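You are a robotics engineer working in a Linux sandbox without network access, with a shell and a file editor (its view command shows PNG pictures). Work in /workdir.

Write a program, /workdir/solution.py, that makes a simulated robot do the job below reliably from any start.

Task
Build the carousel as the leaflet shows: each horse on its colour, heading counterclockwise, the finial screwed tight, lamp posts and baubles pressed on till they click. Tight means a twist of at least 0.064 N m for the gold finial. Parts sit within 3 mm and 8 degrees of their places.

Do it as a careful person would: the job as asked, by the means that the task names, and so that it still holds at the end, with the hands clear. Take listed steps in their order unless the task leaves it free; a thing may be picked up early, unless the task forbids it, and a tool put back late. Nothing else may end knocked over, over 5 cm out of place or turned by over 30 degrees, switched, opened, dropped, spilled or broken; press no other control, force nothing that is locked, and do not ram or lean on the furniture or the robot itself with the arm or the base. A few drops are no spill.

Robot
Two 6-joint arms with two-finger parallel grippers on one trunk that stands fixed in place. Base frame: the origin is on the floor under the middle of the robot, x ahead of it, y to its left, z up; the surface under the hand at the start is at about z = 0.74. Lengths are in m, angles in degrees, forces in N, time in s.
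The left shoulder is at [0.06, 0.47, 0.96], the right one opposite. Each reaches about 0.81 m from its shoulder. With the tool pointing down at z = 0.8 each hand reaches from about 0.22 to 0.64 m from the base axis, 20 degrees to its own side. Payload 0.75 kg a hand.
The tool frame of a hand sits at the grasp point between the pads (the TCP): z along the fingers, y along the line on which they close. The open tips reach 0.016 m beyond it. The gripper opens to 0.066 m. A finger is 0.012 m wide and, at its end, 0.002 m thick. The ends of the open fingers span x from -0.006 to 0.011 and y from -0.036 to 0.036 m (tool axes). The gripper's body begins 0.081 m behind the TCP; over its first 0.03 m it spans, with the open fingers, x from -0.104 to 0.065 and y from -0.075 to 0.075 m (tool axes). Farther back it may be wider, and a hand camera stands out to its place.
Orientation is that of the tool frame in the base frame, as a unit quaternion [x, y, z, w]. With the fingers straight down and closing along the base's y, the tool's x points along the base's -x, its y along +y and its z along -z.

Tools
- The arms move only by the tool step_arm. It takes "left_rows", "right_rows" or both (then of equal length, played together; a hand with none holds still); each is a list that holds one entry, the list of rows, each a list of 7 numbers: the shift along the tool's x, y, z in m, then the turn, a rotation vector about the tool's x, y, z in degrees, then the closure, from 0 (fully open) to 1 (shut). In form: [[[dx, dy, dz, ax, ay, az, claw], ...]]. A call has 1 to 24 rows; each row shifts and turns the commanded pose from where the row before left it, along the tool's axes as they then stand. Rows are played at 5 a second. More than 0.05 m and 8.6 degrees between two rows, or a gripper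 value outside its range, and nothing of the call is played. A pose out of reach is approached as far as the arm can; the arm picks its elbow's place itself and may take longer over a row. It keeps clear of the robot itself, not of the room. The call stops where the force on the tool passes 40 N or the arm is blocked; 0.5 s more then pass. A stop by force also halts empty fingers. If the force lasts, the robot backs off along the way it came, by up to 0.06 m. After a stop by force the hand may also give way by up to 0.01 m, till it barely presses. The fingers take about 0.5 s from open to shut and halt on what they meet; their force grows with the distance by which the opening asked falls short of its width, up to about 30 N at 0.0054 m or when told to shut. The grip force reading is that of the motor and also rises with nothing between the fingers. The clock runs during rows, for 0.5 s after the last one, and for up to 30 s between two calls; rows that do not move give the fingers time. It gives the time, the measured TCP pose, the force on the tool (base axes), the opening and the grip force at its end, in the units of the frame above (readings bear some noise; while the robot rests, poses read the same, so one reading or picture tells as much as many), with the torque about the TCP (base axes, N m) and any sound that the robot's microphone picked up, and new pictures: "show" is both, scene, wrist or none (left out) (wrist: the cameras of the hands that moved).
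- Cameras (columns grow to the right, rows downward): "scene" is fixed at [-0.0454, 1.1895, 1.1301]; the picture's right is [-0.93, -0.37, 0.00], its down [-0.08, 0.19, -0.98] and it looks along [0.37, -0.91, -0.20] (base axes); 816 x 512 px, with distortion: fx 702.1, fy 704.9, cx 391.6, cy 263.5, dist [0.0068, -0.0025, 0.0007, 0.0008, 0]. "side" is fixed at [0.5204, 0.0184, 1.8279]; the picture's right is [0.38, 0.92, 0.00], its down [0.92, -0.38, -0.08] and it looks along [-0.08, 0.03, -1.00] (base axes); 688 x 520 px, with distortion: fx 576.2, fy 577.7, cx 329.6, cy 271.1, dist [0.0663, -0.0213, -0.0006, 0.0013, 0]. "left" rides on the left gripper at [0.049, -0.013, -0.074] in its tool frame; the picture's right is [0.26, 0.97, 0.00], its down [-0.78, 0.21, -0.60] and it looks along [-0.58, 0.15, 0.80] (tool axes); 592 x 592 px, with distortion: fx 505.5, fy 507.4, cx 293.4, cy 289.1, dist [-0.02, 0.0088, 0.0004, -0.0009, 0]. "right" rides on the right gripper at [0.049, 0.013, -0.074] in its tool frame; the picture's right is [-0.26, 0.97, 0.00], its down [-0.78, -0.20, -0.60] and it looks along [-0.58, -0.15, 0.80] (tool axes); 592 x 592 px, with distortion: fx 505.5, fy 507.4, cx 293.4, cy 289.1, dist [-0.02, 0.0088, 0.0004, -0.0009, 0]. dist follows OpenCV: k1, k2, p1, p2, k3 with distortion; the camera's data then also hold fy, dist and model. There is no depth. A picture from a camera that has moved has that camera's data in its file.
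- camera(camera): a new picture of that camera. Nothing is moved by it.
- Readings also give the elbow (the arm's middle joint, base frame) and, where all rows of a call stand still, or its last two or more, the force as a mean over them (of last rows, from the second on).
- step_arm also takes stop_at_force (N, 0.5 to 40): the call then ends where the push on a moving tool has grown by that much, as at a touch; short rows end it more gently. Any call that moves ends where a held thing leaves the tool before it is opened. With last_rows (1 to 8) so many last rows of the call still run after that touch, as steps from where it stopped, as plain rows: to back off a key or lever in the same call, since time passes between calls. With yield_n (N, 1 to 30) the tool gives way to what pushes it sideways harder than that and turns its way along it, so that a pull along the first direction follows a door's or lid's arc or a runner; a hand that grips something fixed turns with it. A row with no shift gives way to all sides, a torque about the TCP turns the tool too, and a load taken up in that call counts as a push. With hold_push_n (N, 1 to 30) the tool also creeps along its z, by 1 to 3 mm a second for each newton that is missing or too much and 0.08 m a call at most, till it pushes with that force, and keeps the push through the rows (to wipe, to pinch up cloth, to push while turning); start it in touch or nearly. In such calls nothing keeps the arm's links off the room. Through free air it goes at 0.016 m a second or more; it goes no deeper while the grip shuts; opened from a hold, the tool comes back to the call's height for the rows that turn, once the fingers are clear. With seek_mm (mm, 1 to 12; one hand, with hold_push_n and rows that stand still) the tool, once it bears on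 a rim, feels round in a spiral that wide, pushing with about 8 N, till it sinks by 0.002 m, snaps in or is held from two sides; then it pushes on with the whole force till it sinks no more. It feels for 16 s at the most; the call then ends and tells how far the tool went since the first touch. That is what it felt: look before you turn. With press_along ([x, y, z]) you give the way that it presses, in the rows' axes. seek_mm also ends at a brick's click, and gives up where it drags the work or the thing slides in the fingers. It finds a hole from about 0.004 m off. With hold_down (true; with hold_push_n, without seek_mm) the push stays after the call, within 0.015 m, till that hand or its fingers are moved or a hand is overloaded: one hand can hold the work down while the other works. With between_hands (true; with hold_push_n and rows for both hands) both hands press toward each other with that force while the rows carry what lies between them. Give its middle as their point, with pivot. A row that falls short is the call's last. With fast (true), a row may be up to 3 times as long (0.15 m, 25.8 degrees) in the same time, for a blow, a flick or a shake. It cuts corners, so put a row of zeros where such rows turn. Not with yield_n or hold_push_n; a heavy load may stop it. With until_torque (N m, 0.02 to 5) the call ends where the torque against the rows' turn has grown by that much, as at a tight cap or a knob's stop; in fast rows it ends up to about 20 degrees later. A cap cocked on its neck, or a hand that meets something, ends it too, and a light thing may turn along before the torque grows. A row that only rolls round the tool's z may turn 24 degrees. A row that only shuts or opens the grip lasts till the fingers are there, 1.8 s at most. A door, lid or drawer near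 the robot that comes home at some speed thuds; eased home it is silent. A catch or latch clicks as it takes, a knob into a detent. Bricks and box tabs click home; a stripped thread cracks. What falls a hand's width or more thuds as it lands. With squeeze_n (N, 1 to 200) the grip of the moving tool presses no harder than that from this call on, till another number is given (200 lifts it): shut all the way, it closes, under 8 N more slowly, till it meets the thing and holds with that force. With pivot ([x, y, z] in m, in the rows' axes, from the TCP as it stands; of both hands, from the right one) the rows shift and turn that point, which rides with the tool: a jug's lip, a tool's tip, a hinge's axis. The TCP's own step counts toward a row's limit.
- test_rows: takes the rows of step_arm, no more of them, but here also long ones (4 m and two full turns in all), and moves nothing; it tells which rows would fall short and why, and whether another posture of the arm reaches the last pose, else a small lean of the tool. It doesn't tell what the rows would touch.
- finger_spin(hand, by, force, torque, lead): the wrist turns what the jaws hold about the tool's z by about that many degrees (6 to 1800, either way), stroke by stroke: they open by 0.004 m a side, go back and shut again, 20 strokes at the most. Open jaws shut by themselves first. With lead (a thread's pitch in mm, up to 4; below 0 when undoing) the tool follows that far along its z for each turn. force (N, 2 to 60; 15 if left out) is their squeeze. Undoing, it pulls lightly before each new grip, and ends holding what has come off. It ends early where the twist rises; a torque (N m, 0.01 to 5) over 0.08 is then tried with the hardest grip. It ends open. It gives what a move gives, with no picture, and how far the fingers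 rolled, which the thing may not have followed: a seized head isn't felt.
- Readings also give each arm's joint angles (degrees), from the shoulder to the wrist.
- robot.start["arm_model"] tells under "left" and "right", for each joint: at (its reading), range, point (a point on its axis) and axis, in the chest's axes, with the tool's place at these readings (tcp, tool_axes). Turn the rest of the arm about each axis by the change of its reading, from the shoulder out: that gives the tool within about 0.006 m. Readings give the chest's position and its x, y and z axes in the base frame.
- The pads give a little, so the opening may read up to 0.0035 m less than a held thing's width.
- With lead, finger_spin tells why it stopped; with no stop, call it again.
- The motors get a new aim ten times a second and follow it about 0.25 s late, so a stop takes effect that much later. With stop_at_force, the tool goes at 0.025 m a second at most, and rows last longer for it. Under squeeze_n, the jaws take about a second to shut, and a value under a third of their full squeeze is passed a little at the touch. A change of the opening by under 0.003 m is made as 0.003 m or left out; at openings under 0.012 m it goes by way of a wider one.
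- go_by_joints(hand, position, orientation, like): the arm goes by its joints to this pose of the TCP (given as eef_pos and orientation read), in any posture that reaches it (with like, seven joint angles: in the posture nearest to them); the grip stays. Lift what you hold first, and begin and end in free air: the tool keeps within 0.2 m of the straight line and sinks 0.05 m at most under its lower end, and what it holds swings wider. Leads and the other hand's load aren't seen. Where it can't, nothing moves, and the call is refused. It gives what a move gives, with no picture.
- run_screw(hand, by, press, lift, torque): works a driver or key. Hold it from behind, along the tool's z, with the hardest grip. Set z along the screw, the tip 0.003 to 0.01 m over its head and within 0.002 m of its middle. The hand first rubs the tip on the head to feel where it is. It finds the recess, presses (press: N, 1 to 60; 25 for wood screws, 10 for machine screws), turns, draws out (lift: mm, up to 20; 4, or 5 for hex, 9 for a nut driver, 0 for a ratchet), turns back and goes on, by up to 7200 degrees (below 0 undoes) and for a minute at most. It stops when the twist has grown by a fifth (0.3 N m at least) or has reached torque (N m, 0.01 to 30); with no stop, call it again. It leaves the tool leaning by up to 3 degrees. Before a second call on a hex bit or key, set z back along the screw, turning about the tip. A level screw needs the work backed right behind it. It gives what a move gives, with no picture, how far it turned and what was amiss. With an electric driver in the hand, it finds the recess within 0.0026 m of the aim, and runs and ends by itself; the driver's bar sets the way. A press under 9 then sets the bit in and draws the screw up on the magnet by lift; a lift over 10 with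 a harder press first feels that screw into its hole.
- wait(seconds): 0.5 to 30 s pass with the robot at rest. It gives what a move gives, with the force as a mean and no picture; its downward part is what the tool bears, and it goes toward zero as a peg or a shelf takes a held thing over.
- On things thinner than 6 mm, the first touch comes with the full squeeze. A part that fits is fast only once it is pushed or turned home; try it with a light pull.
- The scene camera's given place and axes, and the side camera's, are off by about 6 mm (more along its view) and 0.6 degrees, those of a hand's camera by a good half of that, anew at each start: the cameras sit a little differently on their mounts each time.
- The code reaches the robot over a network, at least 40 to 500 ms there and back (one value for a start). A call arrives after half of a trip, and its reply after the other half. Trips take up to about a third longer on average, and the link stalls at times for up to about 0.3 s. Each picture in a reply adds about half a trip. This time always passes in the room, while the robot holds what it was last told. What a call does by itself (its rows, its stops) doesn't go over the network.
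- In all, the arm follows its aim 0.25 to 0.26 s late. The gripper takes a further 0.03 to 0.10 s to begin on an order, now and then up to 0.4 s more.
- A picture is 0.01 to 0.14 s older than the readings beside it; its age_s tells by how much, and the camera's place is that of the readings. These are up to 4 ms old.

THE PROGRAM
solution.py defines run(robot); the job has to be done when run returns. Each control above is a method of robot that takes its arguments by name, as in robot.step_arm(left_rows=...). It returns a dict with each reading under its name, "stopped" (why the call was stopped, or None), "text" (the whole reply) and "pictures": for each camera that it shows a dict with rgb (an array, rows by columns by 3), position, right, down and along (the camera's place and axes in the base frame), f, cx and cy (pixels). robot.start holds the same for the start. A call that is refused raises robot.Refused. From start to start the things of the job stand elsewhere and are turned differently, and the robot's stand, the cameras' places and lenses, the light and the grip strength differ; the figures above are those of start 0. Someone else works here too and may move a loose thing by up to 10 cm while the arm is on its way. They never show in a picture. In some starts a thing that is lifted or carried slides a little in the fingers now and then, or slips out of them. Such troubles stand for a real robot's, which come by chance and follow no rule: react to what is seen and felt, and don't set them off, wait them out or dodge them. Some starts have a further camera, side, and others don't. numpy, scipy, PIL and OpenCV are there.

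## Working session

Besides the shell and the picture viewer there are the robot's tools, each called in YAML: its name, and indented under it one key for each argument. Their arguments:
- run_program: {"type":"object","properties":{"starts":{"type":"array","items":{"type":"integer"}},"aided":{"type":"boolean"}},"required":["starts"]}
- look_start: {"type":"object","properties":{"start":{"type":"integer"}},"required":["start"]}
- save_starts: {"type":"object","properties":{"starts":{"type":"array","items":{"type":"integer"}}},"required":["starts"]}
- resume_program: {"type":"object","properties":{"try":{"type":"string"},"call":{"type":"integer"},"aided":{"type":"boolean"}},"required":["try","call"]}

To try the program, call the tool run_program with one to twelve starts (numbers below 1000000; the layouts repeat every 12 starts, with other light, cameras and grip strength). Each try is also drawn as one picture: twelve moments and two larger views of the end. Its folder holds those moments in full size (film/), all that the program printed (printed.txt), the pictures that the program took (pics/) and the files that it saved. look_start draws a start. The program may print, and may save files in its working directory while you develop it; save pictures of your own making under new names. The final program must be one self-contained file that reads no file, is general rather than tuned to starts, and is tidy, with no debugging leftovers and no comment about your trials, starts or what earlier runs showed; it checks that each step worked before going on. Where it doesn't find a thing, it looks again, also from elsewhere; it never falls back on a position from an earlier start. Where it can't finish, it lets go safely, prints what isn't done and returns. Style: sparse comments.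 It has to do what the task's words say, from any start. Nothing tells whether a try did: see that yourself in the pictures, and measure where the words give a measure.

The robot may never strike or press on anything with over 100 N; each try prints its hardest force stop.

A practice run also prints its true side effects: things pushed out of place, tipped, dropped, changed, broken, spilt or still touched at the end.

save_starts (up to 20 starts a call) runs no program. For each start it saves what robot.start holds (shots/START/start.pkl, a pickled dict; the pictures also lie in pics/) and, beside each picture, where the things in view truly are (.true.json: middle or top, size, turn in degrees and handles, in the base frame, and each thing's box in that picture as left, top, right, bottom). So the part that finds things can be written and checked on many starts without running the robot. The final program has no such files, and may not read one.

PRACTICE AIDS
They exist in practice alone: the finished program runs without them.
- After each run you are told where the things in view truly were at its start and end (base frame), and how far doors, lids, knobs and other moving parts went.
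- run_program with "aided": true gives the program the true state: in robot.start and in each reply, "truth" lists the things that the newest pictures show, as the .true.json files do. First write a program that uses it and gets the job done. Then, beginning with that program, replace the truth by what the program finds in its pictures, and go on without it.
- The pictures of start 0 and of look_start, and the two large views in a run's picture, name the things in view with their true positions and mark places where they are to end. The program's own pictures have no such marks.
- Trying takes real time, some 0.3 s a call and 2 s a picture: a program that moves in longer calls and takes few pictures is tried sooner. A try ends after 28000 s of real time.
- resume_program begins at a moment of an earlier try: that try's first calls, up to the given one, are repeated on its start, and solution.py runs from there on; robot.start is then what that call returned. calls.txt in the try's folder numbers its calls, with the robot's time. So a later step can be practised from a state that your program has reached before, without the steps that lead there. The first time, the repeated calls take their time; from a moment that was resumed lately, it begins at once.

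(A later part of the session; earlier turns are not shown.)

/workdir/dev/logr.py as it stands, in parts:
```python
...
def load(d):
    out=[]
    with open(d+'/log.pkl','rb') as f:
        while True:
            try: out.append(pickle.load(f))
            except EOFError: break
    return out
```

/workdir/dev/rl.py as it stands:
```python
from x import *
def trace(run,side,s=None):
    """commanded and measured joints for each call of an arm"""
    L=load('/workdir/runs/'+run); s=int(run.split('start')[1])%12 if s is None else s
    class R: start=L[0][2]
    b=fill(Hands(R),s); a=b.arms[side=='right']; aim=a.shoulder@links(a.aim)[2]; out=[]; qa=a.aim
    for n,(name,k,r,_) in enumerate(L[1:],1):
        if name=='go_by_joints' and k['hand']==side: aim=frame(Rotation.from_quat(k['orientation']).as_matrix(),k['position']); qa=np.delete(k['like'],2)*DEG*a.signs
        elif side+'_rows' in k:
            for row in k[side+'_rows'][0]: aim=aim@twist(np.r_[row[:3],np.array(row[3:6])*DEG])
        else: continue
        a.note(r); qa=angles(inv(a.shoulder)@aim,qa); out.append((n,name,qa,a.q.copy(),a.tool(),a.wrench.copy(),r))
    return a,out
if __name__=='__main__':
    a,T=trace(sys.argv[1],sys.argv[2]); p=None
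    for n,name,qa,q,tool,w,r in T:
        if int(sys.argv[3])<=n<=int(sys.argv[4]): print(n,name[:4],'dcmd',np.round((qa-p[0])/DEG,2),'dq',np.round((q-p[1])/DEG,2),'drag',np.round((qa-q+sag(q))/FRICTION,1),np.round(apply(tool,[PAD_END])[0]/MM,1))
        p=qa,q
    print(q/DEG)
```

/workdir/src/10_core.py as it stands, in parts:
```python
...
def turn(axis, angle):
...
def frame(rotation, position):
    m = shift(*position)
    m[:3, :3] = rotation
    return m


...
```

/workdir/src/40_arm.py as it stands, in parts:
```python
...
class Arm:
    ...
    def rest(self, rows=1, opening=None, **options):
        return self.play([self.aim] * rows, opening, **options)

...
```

```bash
cd /workdir
cd dev && python3 - <<'EOF'
from rl import *
a,T=trace('014_start4','right'); L=load('/workdir/runs/014_start4'); rows=[]
for n,name,qa,q,tool,w,r in T:
    if 18<=n<=49:
        k=L[n][1]; p=np.array(k['position']); R=turn(Z,q[0])[:3,:3]
        e=(np.round(p,3)-p)@R/MM
        lead=(p-np.array(r['right_eef_pos']))@R/MM
        ori=gap(frame(Rotation.from_quat(r['right_orientation']).as_matrix(),p),frame(Rotation.from_quat(k['orientation']).as_matrix(),p))[3:]@R/DEG
        rows.append(np.r_[w[:3]@R,e,lead,ori]); print(n,np.round(p/MM,2),'round',np.round(e,2),'lead',np.round(lead,1),np.round(ori,2),'F',np.round(w[:3]@R,1))
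M=np.array(rows)
for cols,name in (([6,7,8,9,10,11],'lead'),([3,4,5,6,7,8,9,10,11],'lead+round')):
    A=np.c_[M[:,cols],np.ones(len(M))]; c=np.linalg.lstsq(A,M[:,0],rcond=None)[0]; print(name,np.round(c,2),(A@c-M[:,0]).std(),M[:,0].std())
EOF
```

```text
18 [550.76 -30.51 930.43] round [-0.24 -0.49 -0.43] lead [ 4.  -0.1 12.7] [-0.03 -1.46  0.11] F [-6.9 -0.1  2.4]
19 [550.73 -30.55 929.3 ] round [-0.19 -0.49 -0.3 ] lead [ 3.8  0.  11.7] [ 0.01 -1.27  0.22] F [-5.1  0.1  2. ]
20 [550.69 -30.6  928.17] round [-0.13 -0.49 -0.17] lead [ 4.1  0.3 13.8] [-0.25 -1.47  0.49] F [-12.   -0.2   1. ]
21 [550.66 -30.64 927.04] round [-0.07 -0.49 -0.04] lead [ 4.1  0.3 12.9] [-0.25 -1.37  0.49] F [-5.8  0.   2. ]
22 [550.62 -30.69 925.91] round [-0.01 -0.49  0.09] lead [ 3.9 -0.1 12.2] [-0.34 -1.36  0.22] F [-7.5 -0.5  1.1]
23 [550.58 -30.74 924.78] round [ 0.05 -0.49  0.22] lead [ 3.8 -0.4 12.7] [-0.37 -1.4   0.26] F [-10.1  -0.1   1. ]
24 [550.55 -30.79 923.65] round [ 0.11 -0.49  0.35] lead [ 3.7 -0.5 13.2] [-0.44 -1.44  0.15] F [-7.6  0.2  3.1]
25 [550.51 -30.84 922.52] round [ 0.17 -0.49  0.48] lead [ 3.5 -0.6 12.9] [-0.28 -1.27  0.06] F [-5.8 -0.3  2.7]
26 [550.47 -30.89 921.39] round [-0.37  0.3  -0.39] lead [ 3.5 -0.6 12.2] [-0.4  -1.27  0.05] F [-8.6 -0.1  1.3]
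27 [550.42 -30.94 920.26] round [-0.3   0.3  -0.26] lead [ 3.8 -0.6 13.2] [-0.49 -1.49  0.13] F [-10.7   0.7   2.3]
28 [549.96 -30.43 920.26] round [ 0.36  0.24 -0.26] lead [ 4.   0.1 13.2] [-0.49 -1.49  0.19] F [-9.1 -0.6  1.1]
29 [549.5  -29.92 920.26] round [ 0.24 -0.44 -0.26] lead [ 4.2  0.8 13.2] [-0.49 -1.49  0.25] F [-6.3 -0.4  1.7]
30 [549.04 -29.41 920.26] round [ 0.29  0.28 -0.26] lead [ 4.6  1.9 13.4] [-0.47 -1.54  0.46] F [-11.6  -0.8   1.3]
31 [548.58 -28.89 920.26] round [ 0.17 -0.4  -0.26] lead [ 4.8  2.7 13.5] [-0.33 -1.57  0.59] F [-12.3  -0.2   1.2]
32 [548.12 -28.38 920.26] round [ 0.23  0.33 -0.26] lead [ 4.8  3.2 13.5] [-0.33 -1.57  0.65] F [-11.1  -0.2   1. ]
33 [547.66 -27.87 920.26] round [ 0.11 -0.35 -0.26] lead [ 4.9  2.5 13.5] [-0.29 -1.6   0.61] F [-9.2 -0.5  1.7]
34 [547.19 -27.36 920.26] round [ 0.17  0.37 -0.26] lead [ 4.5  2.8 12.6] [-0.11 -1.4   0.54] F [-8.  -1.   2.3]
35 [546.73 -26.85 920.26] round [ 0.05 -0.31 -0.26] lead [ 3.4  2.3 12.4] [-0.16 -1.18  0.24] F [-0.9 -0.1  2.8]
36 [546.26 -26.34 920.26] round [ 0.11  0.42 -0.26] lead [ 3.5  2.5 12.4] [-0.14 -1.31  0.35] F [-4.5 -0.4  1.6]
37 [545.8  -25.83 920.26] round [-0.01 -0.26 -0.26] lead [ 3.6  3.  12.4] [-0.14 -1.31  0.41] F [-5.6 -0.4  1.5]
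38 [545.57 -26.13 919.56] round [ 0.37 -0.26  0.44] lead [ 3.3  2.9 11.9] [-0.2  -1.12  0.35] F [-0.4 -0.5  1.6]
39 [545.34 -26.44 918.87] round [0.14 0.54 0.13] lead [ 2.7  2.8 11.2] [-0.2  -1.02  0.36] F [ 1.6 -1.1  1.6]
40 [545.11 -26.74 918.18] round [-0.27 -0.07 -0.18] lead [ 2.3  2.8 10.5] [-0.2  -0.92  0.36] F [ 0.4 -0.3  1.9]
41 [544.88 -27.04 917.49] round [ 0.11 -0.07 -0.49] lead [ 2.6  2.6 11. ] [-0.24 -0.92  0.25] F [ 3.6 -1.3  2.8]
42 [544.65 -27.35 916.8 ] round [ 0.49 -0.07  0.2 ] lead [ 2.8  2.7 11.6] [-0.15 -0.94  0.2 ] F [ 3.4 -0.9  1.4]
43 [544.42 -27.66 916.1 ] round [-0.53  0.12 -0.1 ] lead [ 4.5  2.8 12.4] [-0.18 -1.37  0.64] F [-8.7 -0.1  0.4]
44 [544.18 -27.96 915.41] round [-0.14  0.12 -0.41] lead [ 3.8  2.5 11.9] [-0.2  -1.23  0.48] F [-6.2 -0.7  1.7]
45 [543.95 -28.27 914.73] round [0.25 0.12 0.27] lead [ 3.   2.2 11.1] [-0.22 -1.    0.43] F [-0.1  0.   1.3]
46 [543.71 -28.58 914.04] round [-0.16 -0.48 -0.04] lead [ 2.6  2.2 10.4] [-0.22 -0.9   0.43] F [0.8 0.4 2.1]
47 [543.48 -28.89 913.35] round [-0.38  0.32 -0.35] lead [ 2.   2.  10.1] [-0.1  -0.78  0.34] F [ 2.8 -0.4  2.6]Traceback (most recent call last):
  File "<stdin>", line 5, in <module>
KeyError: 'position'
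```

```bash
cd /workdir/dev && python3 - <<'EOF'
from rl import *
a,T=trace('014_start4','right'); L=load('/workdir/runs/014_start4')
for n,name,qa,q,tool,w,r in T:
    if 3<=n<=21 or 41<=n<=45: print(n,np.round(qa/DEG,2),np.delete(r['right_joint angles'],2),np.round(q/DEG,1),r['right_eef_pos'],r['right_orientation'])
print(L[20][2]['text'][:200]); print(L[20][1])
EOF
```

```text
3 [ 50.81  39.67  66.21 -64.13  40.46 -83.04] [ 50.9  41.9  67.2 -63.7  40.6 -83.1] [ 51.   41.9  67.3 -63.6  40.7 -83.1] [0.5615, -0.0366, 0.9407] [0.871, -0.047, 0.48, -0.092]
4 [ 52.33  42.37  68.05 -62.83  41.82 -81.44] [ 52.2  43.   68.1 -62.7  41.7 -82. ] [ 52.1  42.8  68.2 -62.7  41.6 -82. ] [0.5491, -0.0326, 0.9209] [0.88, -0.05, 0.465, -0.085]
5 [ 50.81  39.67  66.21 -64.13  40.46 -83.04] [ 51.   42.   67.1 -63.7  40.7 -82.7] [ 51.   42.   67.2 -63.7  40.6 -82.6] [0.5615, -0.0361, 0.9403] [0.871, -0.05, 0.48, -0.094]
6 [ 52.33  42.37  68.05 -62.83  41.82 -81.44] [ 52.1  42.9  68.2 -62.8  41.6 -81.5] [ 52.1  42.8  68.3 -62.8  41.7 -81.5] [0.5492, -0.0331, 0.921] [0.879, -0.054, 0.465, -0.086]
7 [ 50.81  39.67  66.21 -64.13  40.46 -83.04] [ 51.   42.   67.  -63.5  40.9 -83. ] [ 51.   41.9  67.1 -63.4  40.9 -83.1] [0.5611, -0.0363, 0.9408] [0.871, -0.049, 0.479, -0.092]
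8 [ 52.33  42.37  68.05 -62.83  41.82 -81.44] [ 52.1  42.9  68.1 -62.7  41.8 -81.7] [ 52.1  42.8  68.2 -62.7  41.7 -81.7] [0.5492, -0.0332, 0.9209] [0.88, -0.053, 0.465, -0.085]
9 [ 50.81  39.67  66.21 -64.13  40.46 -83.04] [ 50.9  41.9  67.3 -63.6  40.4 -82.9] [ 50.9  41.8  67.5 -63.7  40.4 -82.8] [0.5615, -0.0368, 0.9401] [0.871, -0.048, 0.479, -0.094]
10 [ 52.33  42.37  68.05 -62.83  41.82 -81.44] [ 52.2  43.1  67.8 -62.8  42.  -81.7] [ 52.3  43.   68.  -62.9  42.  -81.5] [0.5489, -0.0324, 0.9206] [0.879, -0.054, 0.466, -0.084]
11 [ 50.81  39.67  66.21 -64.13  40.46 -83.04] [ 51.   42.   67.1 -63.6  40.8 -82.8] [ 50.9  41.9  67.2 -63.5  40.7 -82.9] [0.5616, -0.0369, 0.9399] [0.872, -0.05, 0.479, -0.093]
12 [ 52.33  42.37  68.05 -62.83  41.82 -81.44] [ 52.2  43.   68.1 -62.9  41.6 -81.7] [ 52.2  42.9  68.3 -63.   41.6 -81.7] [0.5493, -0.0328, 0.9208] [0.879, -0.051, 0.466, -0.085]
13 [ 50.81  39.67  66.21 -64.13  40.46 -83.04] [ 50.9  42.   67.  -63.2  40.6 -83.3] [ 50.9  42.   67.  -63.1  40.6 -83.4] [0.562, -0.0365, 0.9403] [0.872, -0.048, 0.478, -0.093]
14 [ 52.33  42.37  68.05 -62.83  41.82 -81.44] [ 52.3  43.1  67.9 -62.7  42.  -81.6] [ 52.3  43.   67.9 -62.7  42.1 -81.6] [0.5488, -0.0325, 0.9207] [0.879, -0.055, 0.465, -0.084]
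15 [ 50.81  39.67  66.21 -64.13  40.46 -83.04] [ 50.9  41.9  67.2 -63.3  40.6 -83.1] [ 50.9  41.9  67.3 -63.3  40.5 -83. ] [0.5618, -0.0371, 0.9402] [0.872, -0.05, 0.478, -0.094]
16 [ 52.33  42.37  68.05 -62.83  41.82 -81.44] [ 52.2  43.   68.1 -63.   41.7 -81.6] [ 52.2  42.9  68.1 -62.9  41.9 -81.7] [0.549, -0.0326, 0.9209] [0.879, -0.052, 0.466, -0.084]
17 [ 52.23  42.41  67.5  -63.05  41.83 -81.66] [ 52.2  43.   68.3 -62.5  41.9 -82.1] [ 52.2  42.9  68.4 -62.4  41.8 -82.1] [0.5478, -0.0336, 0.9181] [0.881, -0.051, 0.462, -0.082]
18 [ 52.23  42.51  67.5  -63.05  41.83 -81.66] [ 52.2  43.2  68.3 -63.1  42.  -81.6] [ 52.3  43.1  68.4 -63.   41.9 -81.6] [0.5482, -0.0336, 0.9177] [0.88, -0.051, 0.465, -0.081]
19 [ 52.23  42.61  67.5  -63.05  41.83 -81.66] [ 52.2  43.2  68.3 -63.2  41.9 -81.3] [ 52.3  43.1  68.4 -63.2  42.  -81.3] [0.5484, -0.0336, 0.9176] [0.88, -0.052, 0.466, -0.081]
20 [ 52.23  42.71  67.5  -63.05  41.83 -81.66] [ 52.2  43.5  68.2 -63.1  42.  -81.3] [ 52.3  43.5  68.1 -62.8  42.2 -81.5] [0.5484, -0.034, 0.9144] [0.881, -0.054, 0.463, -0.079]
21 [ 52.23  42.81  67.5  -63.05  41.83 -81.66] [ 52.2  43.5  68.2 -63.   42.1 -81.3] [ 52.2  43.5  68.2 -62.8  42.2 -81.4] [0.5484, -0.0341, 0.9141] [0.881, -0.054, 0.463, -0.079]
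41 [ 52.83  43.41  67.9  -63.05  41.83 -81.66] [ 52.6  44.2  68.3 -63.2  41.6 -81.4] [ 52.5  44.1  68.4 -63.   41.6 -81.4] [0.5454, -0.0307, 0.9065] [0.883, -0.046, 0.46, -0.079]
42 [ 52.83  43.41  68.   -63.05  41.83 -81.66] [ 52.6  44.2  68.5 -63.3  41.6 -81.2] [ 52.5  44.1  68.7 -63.3  41.5 -81.2] [0.5451, -0.0312, 0.9052] [0.883, -0.045, 0.46, -0.078]
43 [ 52.83  43.41  68.1  -63.05  41.83 -81.66] [ 52.6  44.2  68.7 -62.9  42.2 -81.5] [ 52.6  44.1  68.7 -62.8  42.2 -81.5] [0.5439, -0.0329, 0.9037] [0.885, -0.047, 0.458, -0.073]
44 [ 52.83  43.41  68.2  -63.05  41.83 -81.66] [ 52.6  44.2  68.7 -62.9  42.  -81.4] [ 52.6  44.1  68.8 -62.9  42.  -81.5] [0.5439, -0.0325, 0.9035] [0.885, -0.046, 0.458, -0.074]
45 [ 52.83  43.41  68.3  -63.05  41.83 -81.66] [ 52.6  44.2  68.6 -63.   41.9 -81.4] [ 52.6  44.1  68.7 -63.   41.9 -81.4] [0.5439, -0.032, 0.9036] [0.884, -0.046, 0.458, -0.075]
time_s: 19.4
left_eef_pos: [0.3223, 0.1476, 1.0627]
left_orientation: [0.001, 1.0, 0.01, -0.008]
left_contact_force: [-0.1, 0.5, -0.8]
left_moment: [-0.12, -0.03, -0.02]
left_opening: 0.0661
left_grip
{'hand': 'right', 'position': [0.5506925537121625, -0.03059739927950167, 0.9281703004109327], 'orientation': [0.8761511123826623, -0.05358602050009917, 0.4706520501022539, -0.08929957677465086], 'like': [52.227891498424825, 42.707789826227604, 0.0, 67.50214043718277, -63.05379802439169, 41.83029540505112, -81.6581754651793]}
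```

```bash
cd /workdir && ls -la . src dev && wc -l src/*.py
```

```text
.:
total 56
drwxr-xr-x 10 agent agent 4096 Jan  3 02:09 .
drwxr-xr-x 22 root  root  4096 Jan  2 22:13 ..
drwxr-xr-x  2 agent agent 4096 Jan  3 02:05 __pycache__
drwxr-xr-x  3 agent agent 4096 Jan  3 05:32 dev
-rw-r--r--  1 agent agent 1165 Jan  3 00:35 mont.py
drwxr-xr-x  2 agent agent 4096 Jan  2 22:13 pics
drwxr-xr-x 39 agent agent 4096 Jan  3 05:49 runs
drwxr-xr-x 34 agent agent 4096 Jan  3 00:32 shots
-rw-r--r--  1 agent agent 2980 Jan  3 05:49 solution.py
drwxr-xr-x  2 agent agent 4096 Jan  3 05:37 src
drwxr-xr-x  3 agent agent 4096 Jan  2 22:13 start0
drwxr-xr-x  2 agent agent 4096 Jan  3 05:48 v

dev:
total 255964
drwxr-xr-x  3 agent agent      4096 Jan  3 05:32 .
drwxr-xr-x 10 agent agent      4096 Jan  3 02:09 ..
drwxr-xr-x  2 agent agent      4096 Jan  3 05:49 __pycache__
-rw-r--r--  1 agent agent      1249 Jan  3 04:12 a.txt
-rw-r--r--  1 agent agent      1088 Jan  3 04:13 b.txt
-rw-r--r--  1 agent agent 140003313 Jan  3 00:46 cal004.pkl
-rw-r--r--  1 agent agent   1189406 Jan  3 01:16 cal004b.pkl
-rw-r--r--  1 agent agent      1049 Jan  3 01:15 cal1.py
-rw-r--r--  1 agent agent      2591 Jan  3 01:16 cal2.py
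-rw-r--r--  1 agent agent      2773 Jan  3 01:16 cal3.py
-rw-r--r--  1 agent agent       104 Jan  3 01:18 cal4.py
-rw-r--r--  1 agent agent       641 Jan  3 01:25 calarm.py
-rw-r--r--  1 agent agent      1534 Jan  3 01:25 calx.pkl
-rw-r--r--  1 agent agent      1354 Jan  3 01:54 carve.py
-rw-r--r--  1 agent agent       625 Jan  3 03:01 closeups.py
-rw-r--r--  1 agent agent      3865 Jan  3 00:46 deck0.py
-rw-r--r--  1 agent agent      3165 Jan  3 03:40 det0.pkl
-rw-r--r--  1 agent agent      3165 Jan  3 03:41 det1.pkl
-rw-r--r--  1 agent agent      3165 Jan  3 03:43 det10.pkl
-rw-r--r--  1 agent agent      3165 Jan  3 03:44 det11.pkl
-rw-r--r--  1 agent agent      3165 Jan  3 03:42 det2.pkl
-rw-r--r--  1 agent agent      3165 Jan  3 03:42 det3.pkl
-rw-r--r--  1 agent agent      2969 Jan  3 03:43 det4.pkl
-rw-r--r--  1 agent agent      3165 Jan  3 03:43 det5.pkl
-rw-r--r--  1 agent agent      3165 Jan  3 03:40 det6.pkl
-rw-r--r--  1 agent agent      3165 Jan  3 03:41 det7.pkl
-rw-r--r--  1 agent agent      3165 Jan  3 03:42 det8.pkl
-rw-r--r--  1 agent agent      3165 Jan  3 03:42 det9.pkl
-rw-r--r--  1 agent agent      1926 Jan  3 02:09 exp.py
-rw-r--r--  1 agent agent     84837 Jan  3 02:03 fr.pkl
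-rw-r--r--  1 agent agent       858 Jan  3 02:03 fr1.py
-rw-r--r--  1 agent agent      1699 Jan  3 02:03 fr2.py
-rw-r--r--  1 agent agent       514 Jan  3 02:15 fr3.py
-rw-r--r--  1 agent agent       901 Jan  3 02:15 fr4.py
-rw-r--r--  1 agent agent      2104 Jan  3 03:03 gt.py
-rw-r--r--  1 agent agent      5653 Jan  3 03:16 gt0.pkl
-rw-r--r--  1 agent agent      5653 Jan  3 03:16 gt1.pkl
-rw-r--r--  1 agent agent      5653 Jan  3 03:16 gt10.pkl
-rw-r--r--  1 agent agent      5653 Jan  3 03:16 gt11.pkl
-rw-r--r--  1 agent agent      5653 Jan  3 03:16 gt2.pkl
-rw-r--r--  1 agent agent      5653 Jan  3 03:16 gt3.pkl
-rw-r--r--  1 agent agent      5653 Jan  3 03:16 gt4.pkl
-rw-r--r--  1 agent agent      5653 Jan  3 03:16 gt5.pkl
-rw-r--r--  1 agent agent      5653 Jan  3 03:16 gt6.pkl
-rw-r--r--  1 agent agent      5653 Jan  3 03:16 gt7.pkl
-rw-r--r--  1 agent agent      5653 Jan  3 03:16 gt8.pkl
-rw-r--r--  1 agent agent      5653 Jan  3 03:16 gt9.pkl
-rw-r--r--  1 agent agent      4964 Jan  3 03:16 gtc0.pkl
-rw-r--r--  1 agent agent      5310 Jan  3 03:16 gtc1.pkl
-rw-r--r--  1 agent agent       367 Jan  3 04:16 keys.json
-rw-r--r--  1 agent agent      2328 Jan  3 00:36 kin.py
-rw-r--r--  1 agent agent      1175 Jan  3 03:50 known.py
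-rw-r--r--  1 agent agent   7089253 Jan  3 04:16 known0.pkl
-rw-r--r--  1 agent agent   7089252 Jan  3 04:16 known1.pkl
-rw-r--r--  1 agent agent   7089255 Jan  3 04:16 known10.pkl
-rw-r--r--  1 agent agent   7089261 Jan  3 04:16 known11.pkl
-rw-r--r--  1 agent agent   7089261 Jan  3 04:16 known2.pkl
-rw-r--r--  1 agent agent   7089255 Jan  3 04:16 known3.pkl
-rw-r--r--  1 agent agent   7089260 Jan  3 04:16 known4.pkl
-rw-r--r--  1 agent agent   7089262 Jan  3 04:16 known5.pkl
-rw-r--r--  1 agent agent   7089255 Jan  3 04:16 known6.pkl
-rw-r--r--  1 agent agent   7089264 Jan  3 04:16 known7.pkl
-rw-r--r--  1 agent agent   7089256 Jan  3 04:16 known8.pkl
-rw-r--r--  1 agent agent   7089262 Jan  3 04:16 known9.pkl
-rw-r--r--  1 agent agent      1134 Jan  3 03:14 lab.py
-rw-r--r--  1 agent agent       914 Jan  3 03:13 lab2.py
-rw-r--r--  1 agent agent       695 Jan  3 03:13 lab3.py
-rw-r--r--  1 agent agent      1325 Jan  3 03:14 lab4.py
-rw-r--r--  1 agent agent  14783728 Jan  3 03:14 labA.npy
-rw-r--r--  1 agent agent  14759392 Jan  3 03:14 labB.npy
-rw-r--r--  1 agent agent      1305 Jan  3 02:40 lib.py
-rw-r--r--  1 agent agent       611 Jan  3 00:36 logr.py
-rw-r--r--  1 agent agent      2626 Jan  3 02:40 mock.py
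-rw-r--r--  1 agent agent       494 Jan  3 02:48 o0.txt
-rw-r--r--  1 agent agent       521 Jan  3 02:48 o1.txt
-rw-r--r--  1 agent agent       470 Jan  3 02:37 oldviews.py
-rw-r--r--  1 agent agent       956 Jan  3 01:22 prof.py
-rw-r--r--  1 agent agent      1339 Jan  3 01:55 prof2.py
-rw-r--r--  1 agent agent       917 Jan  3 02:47 replay.py
-rw-r--r--  1 agent agent      1167 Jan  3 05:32 rl.py
-rw-r--r--  1 agent agent      1175 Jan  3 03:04 sf.py
-rw-r--r--  1 agent agent      2462 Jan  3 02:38 shapefit.py
-rw-r--r--  1 agent agent       325 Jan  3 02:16 t1.py
-rw-r--r--  1 agent agent      1470 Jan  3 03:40 t10.py
-rw-r--r--  1 agent agent       323 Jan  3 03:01 t11.py
-rw-r--r--  1 agent agent       707 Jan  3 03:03 t12.py
-rw-r--r--  1 agent agent       799 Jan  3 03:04 t13.py
-rw-r--r--  1 agent agent       885 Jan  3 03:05 t14.py
-rw-r--r--  1 agent agent       739 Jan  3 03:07 t15.py
-rw-r--r--  1 agent agent      1998 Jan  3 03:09 t16.py
-rw-r--r--  1 agent agent       638 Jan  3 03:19 t17.py
-rw-r--r--  1 agent agent      1377 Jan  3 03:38 t18.py
-rw-r--r--  1 agent agent       840 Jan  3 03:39 t19.py
-rw-r--r--  1 agent agent       853 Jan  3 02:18 t2.py
-rw-r--r--  1 agent agent      1533 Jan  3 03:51 t20.py
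-rw-r--r--  1 agent agent      2118 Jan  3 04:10 t21.py
-rw-r--r--  1 agent agent      2583 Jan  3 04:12 t22.py
-rw-r--r--  1 agent agent       697 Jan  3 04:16 t23.py
-rw-r--r--  1 agent agent       574 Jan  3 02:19 t3.py
-rw-r--r--  1 agent agent       316 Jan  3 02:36 t4.py
-rw-r--r--  1 agent agent       781 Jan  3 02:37 t5.py
-rw-r--r--  1 agent agent       685 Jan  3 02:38 t6.py
-rw-r--r--  1 agent agent      1463 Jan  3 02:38 t7.py
-rw-r--r--  1 agent agent       221 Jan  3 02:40 t8.py
-rw-r--r--  1 agent agent       588 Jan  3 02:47 t9.py
-rw-r--r--  1 agent agent      1134 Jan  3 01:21 tray0.py
-rw-r--r--  1 agent agent      1534 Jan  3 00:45 vis0.py
-rw-r--r--  1 agent agent   5760128 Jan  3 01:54 vox.npy
-rw-r--r--  1 agent agent      1433 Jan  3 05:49 x.py

src:
total 108
drwxr-xr-x  2 agent agent  4096 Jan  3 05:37 .
drwxr-xr-x 10 agent agent  4096 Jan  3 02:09 ..
-rw-r--r--  1 agent agent  2532 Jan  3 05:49 10_core.py
-rw-r--r--  1 agent agent  8333 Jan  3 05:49 20_shapes.py
-rw-r--r--  1 agent agent 13434 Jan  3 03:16 30_vision.py
-rw-r--r--  1 agent agent 12418 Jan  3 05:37 40_arm.py
-rw-r--r--  1 agent agent  7887 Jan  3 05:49 50_room.py
-rw-r--r--  1 agent agent  2074 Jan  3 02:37 60_deck.py
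-rw-r--r--  1 agent agent  9366 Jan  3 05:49 62_parts.py
-rw-r--r--  1 agent agent  7569 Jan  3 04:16 64_grips.py
-rw-r--r--  1 agent agent  4981 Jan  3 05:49 70_bench.py
-rw-r--r--  1 agent agent  6329 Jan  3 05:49 80_hands.py
-rw-r--r--  1 agent agent  1004 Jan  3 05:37 85_fitting.py
   92 src/10_core.py
  173 src/20_shapes.py
  244 src/30_vision.py
  247 src/40_arm.py
  163 src/50_room.py
   40 src/60_deck.py
  173 src/62_parts.py
  136 src/64_grips.py
  101 src/70_bench.py
  128 src/80_hands.py
   22 src/85_fitting.py
 1519 total
```

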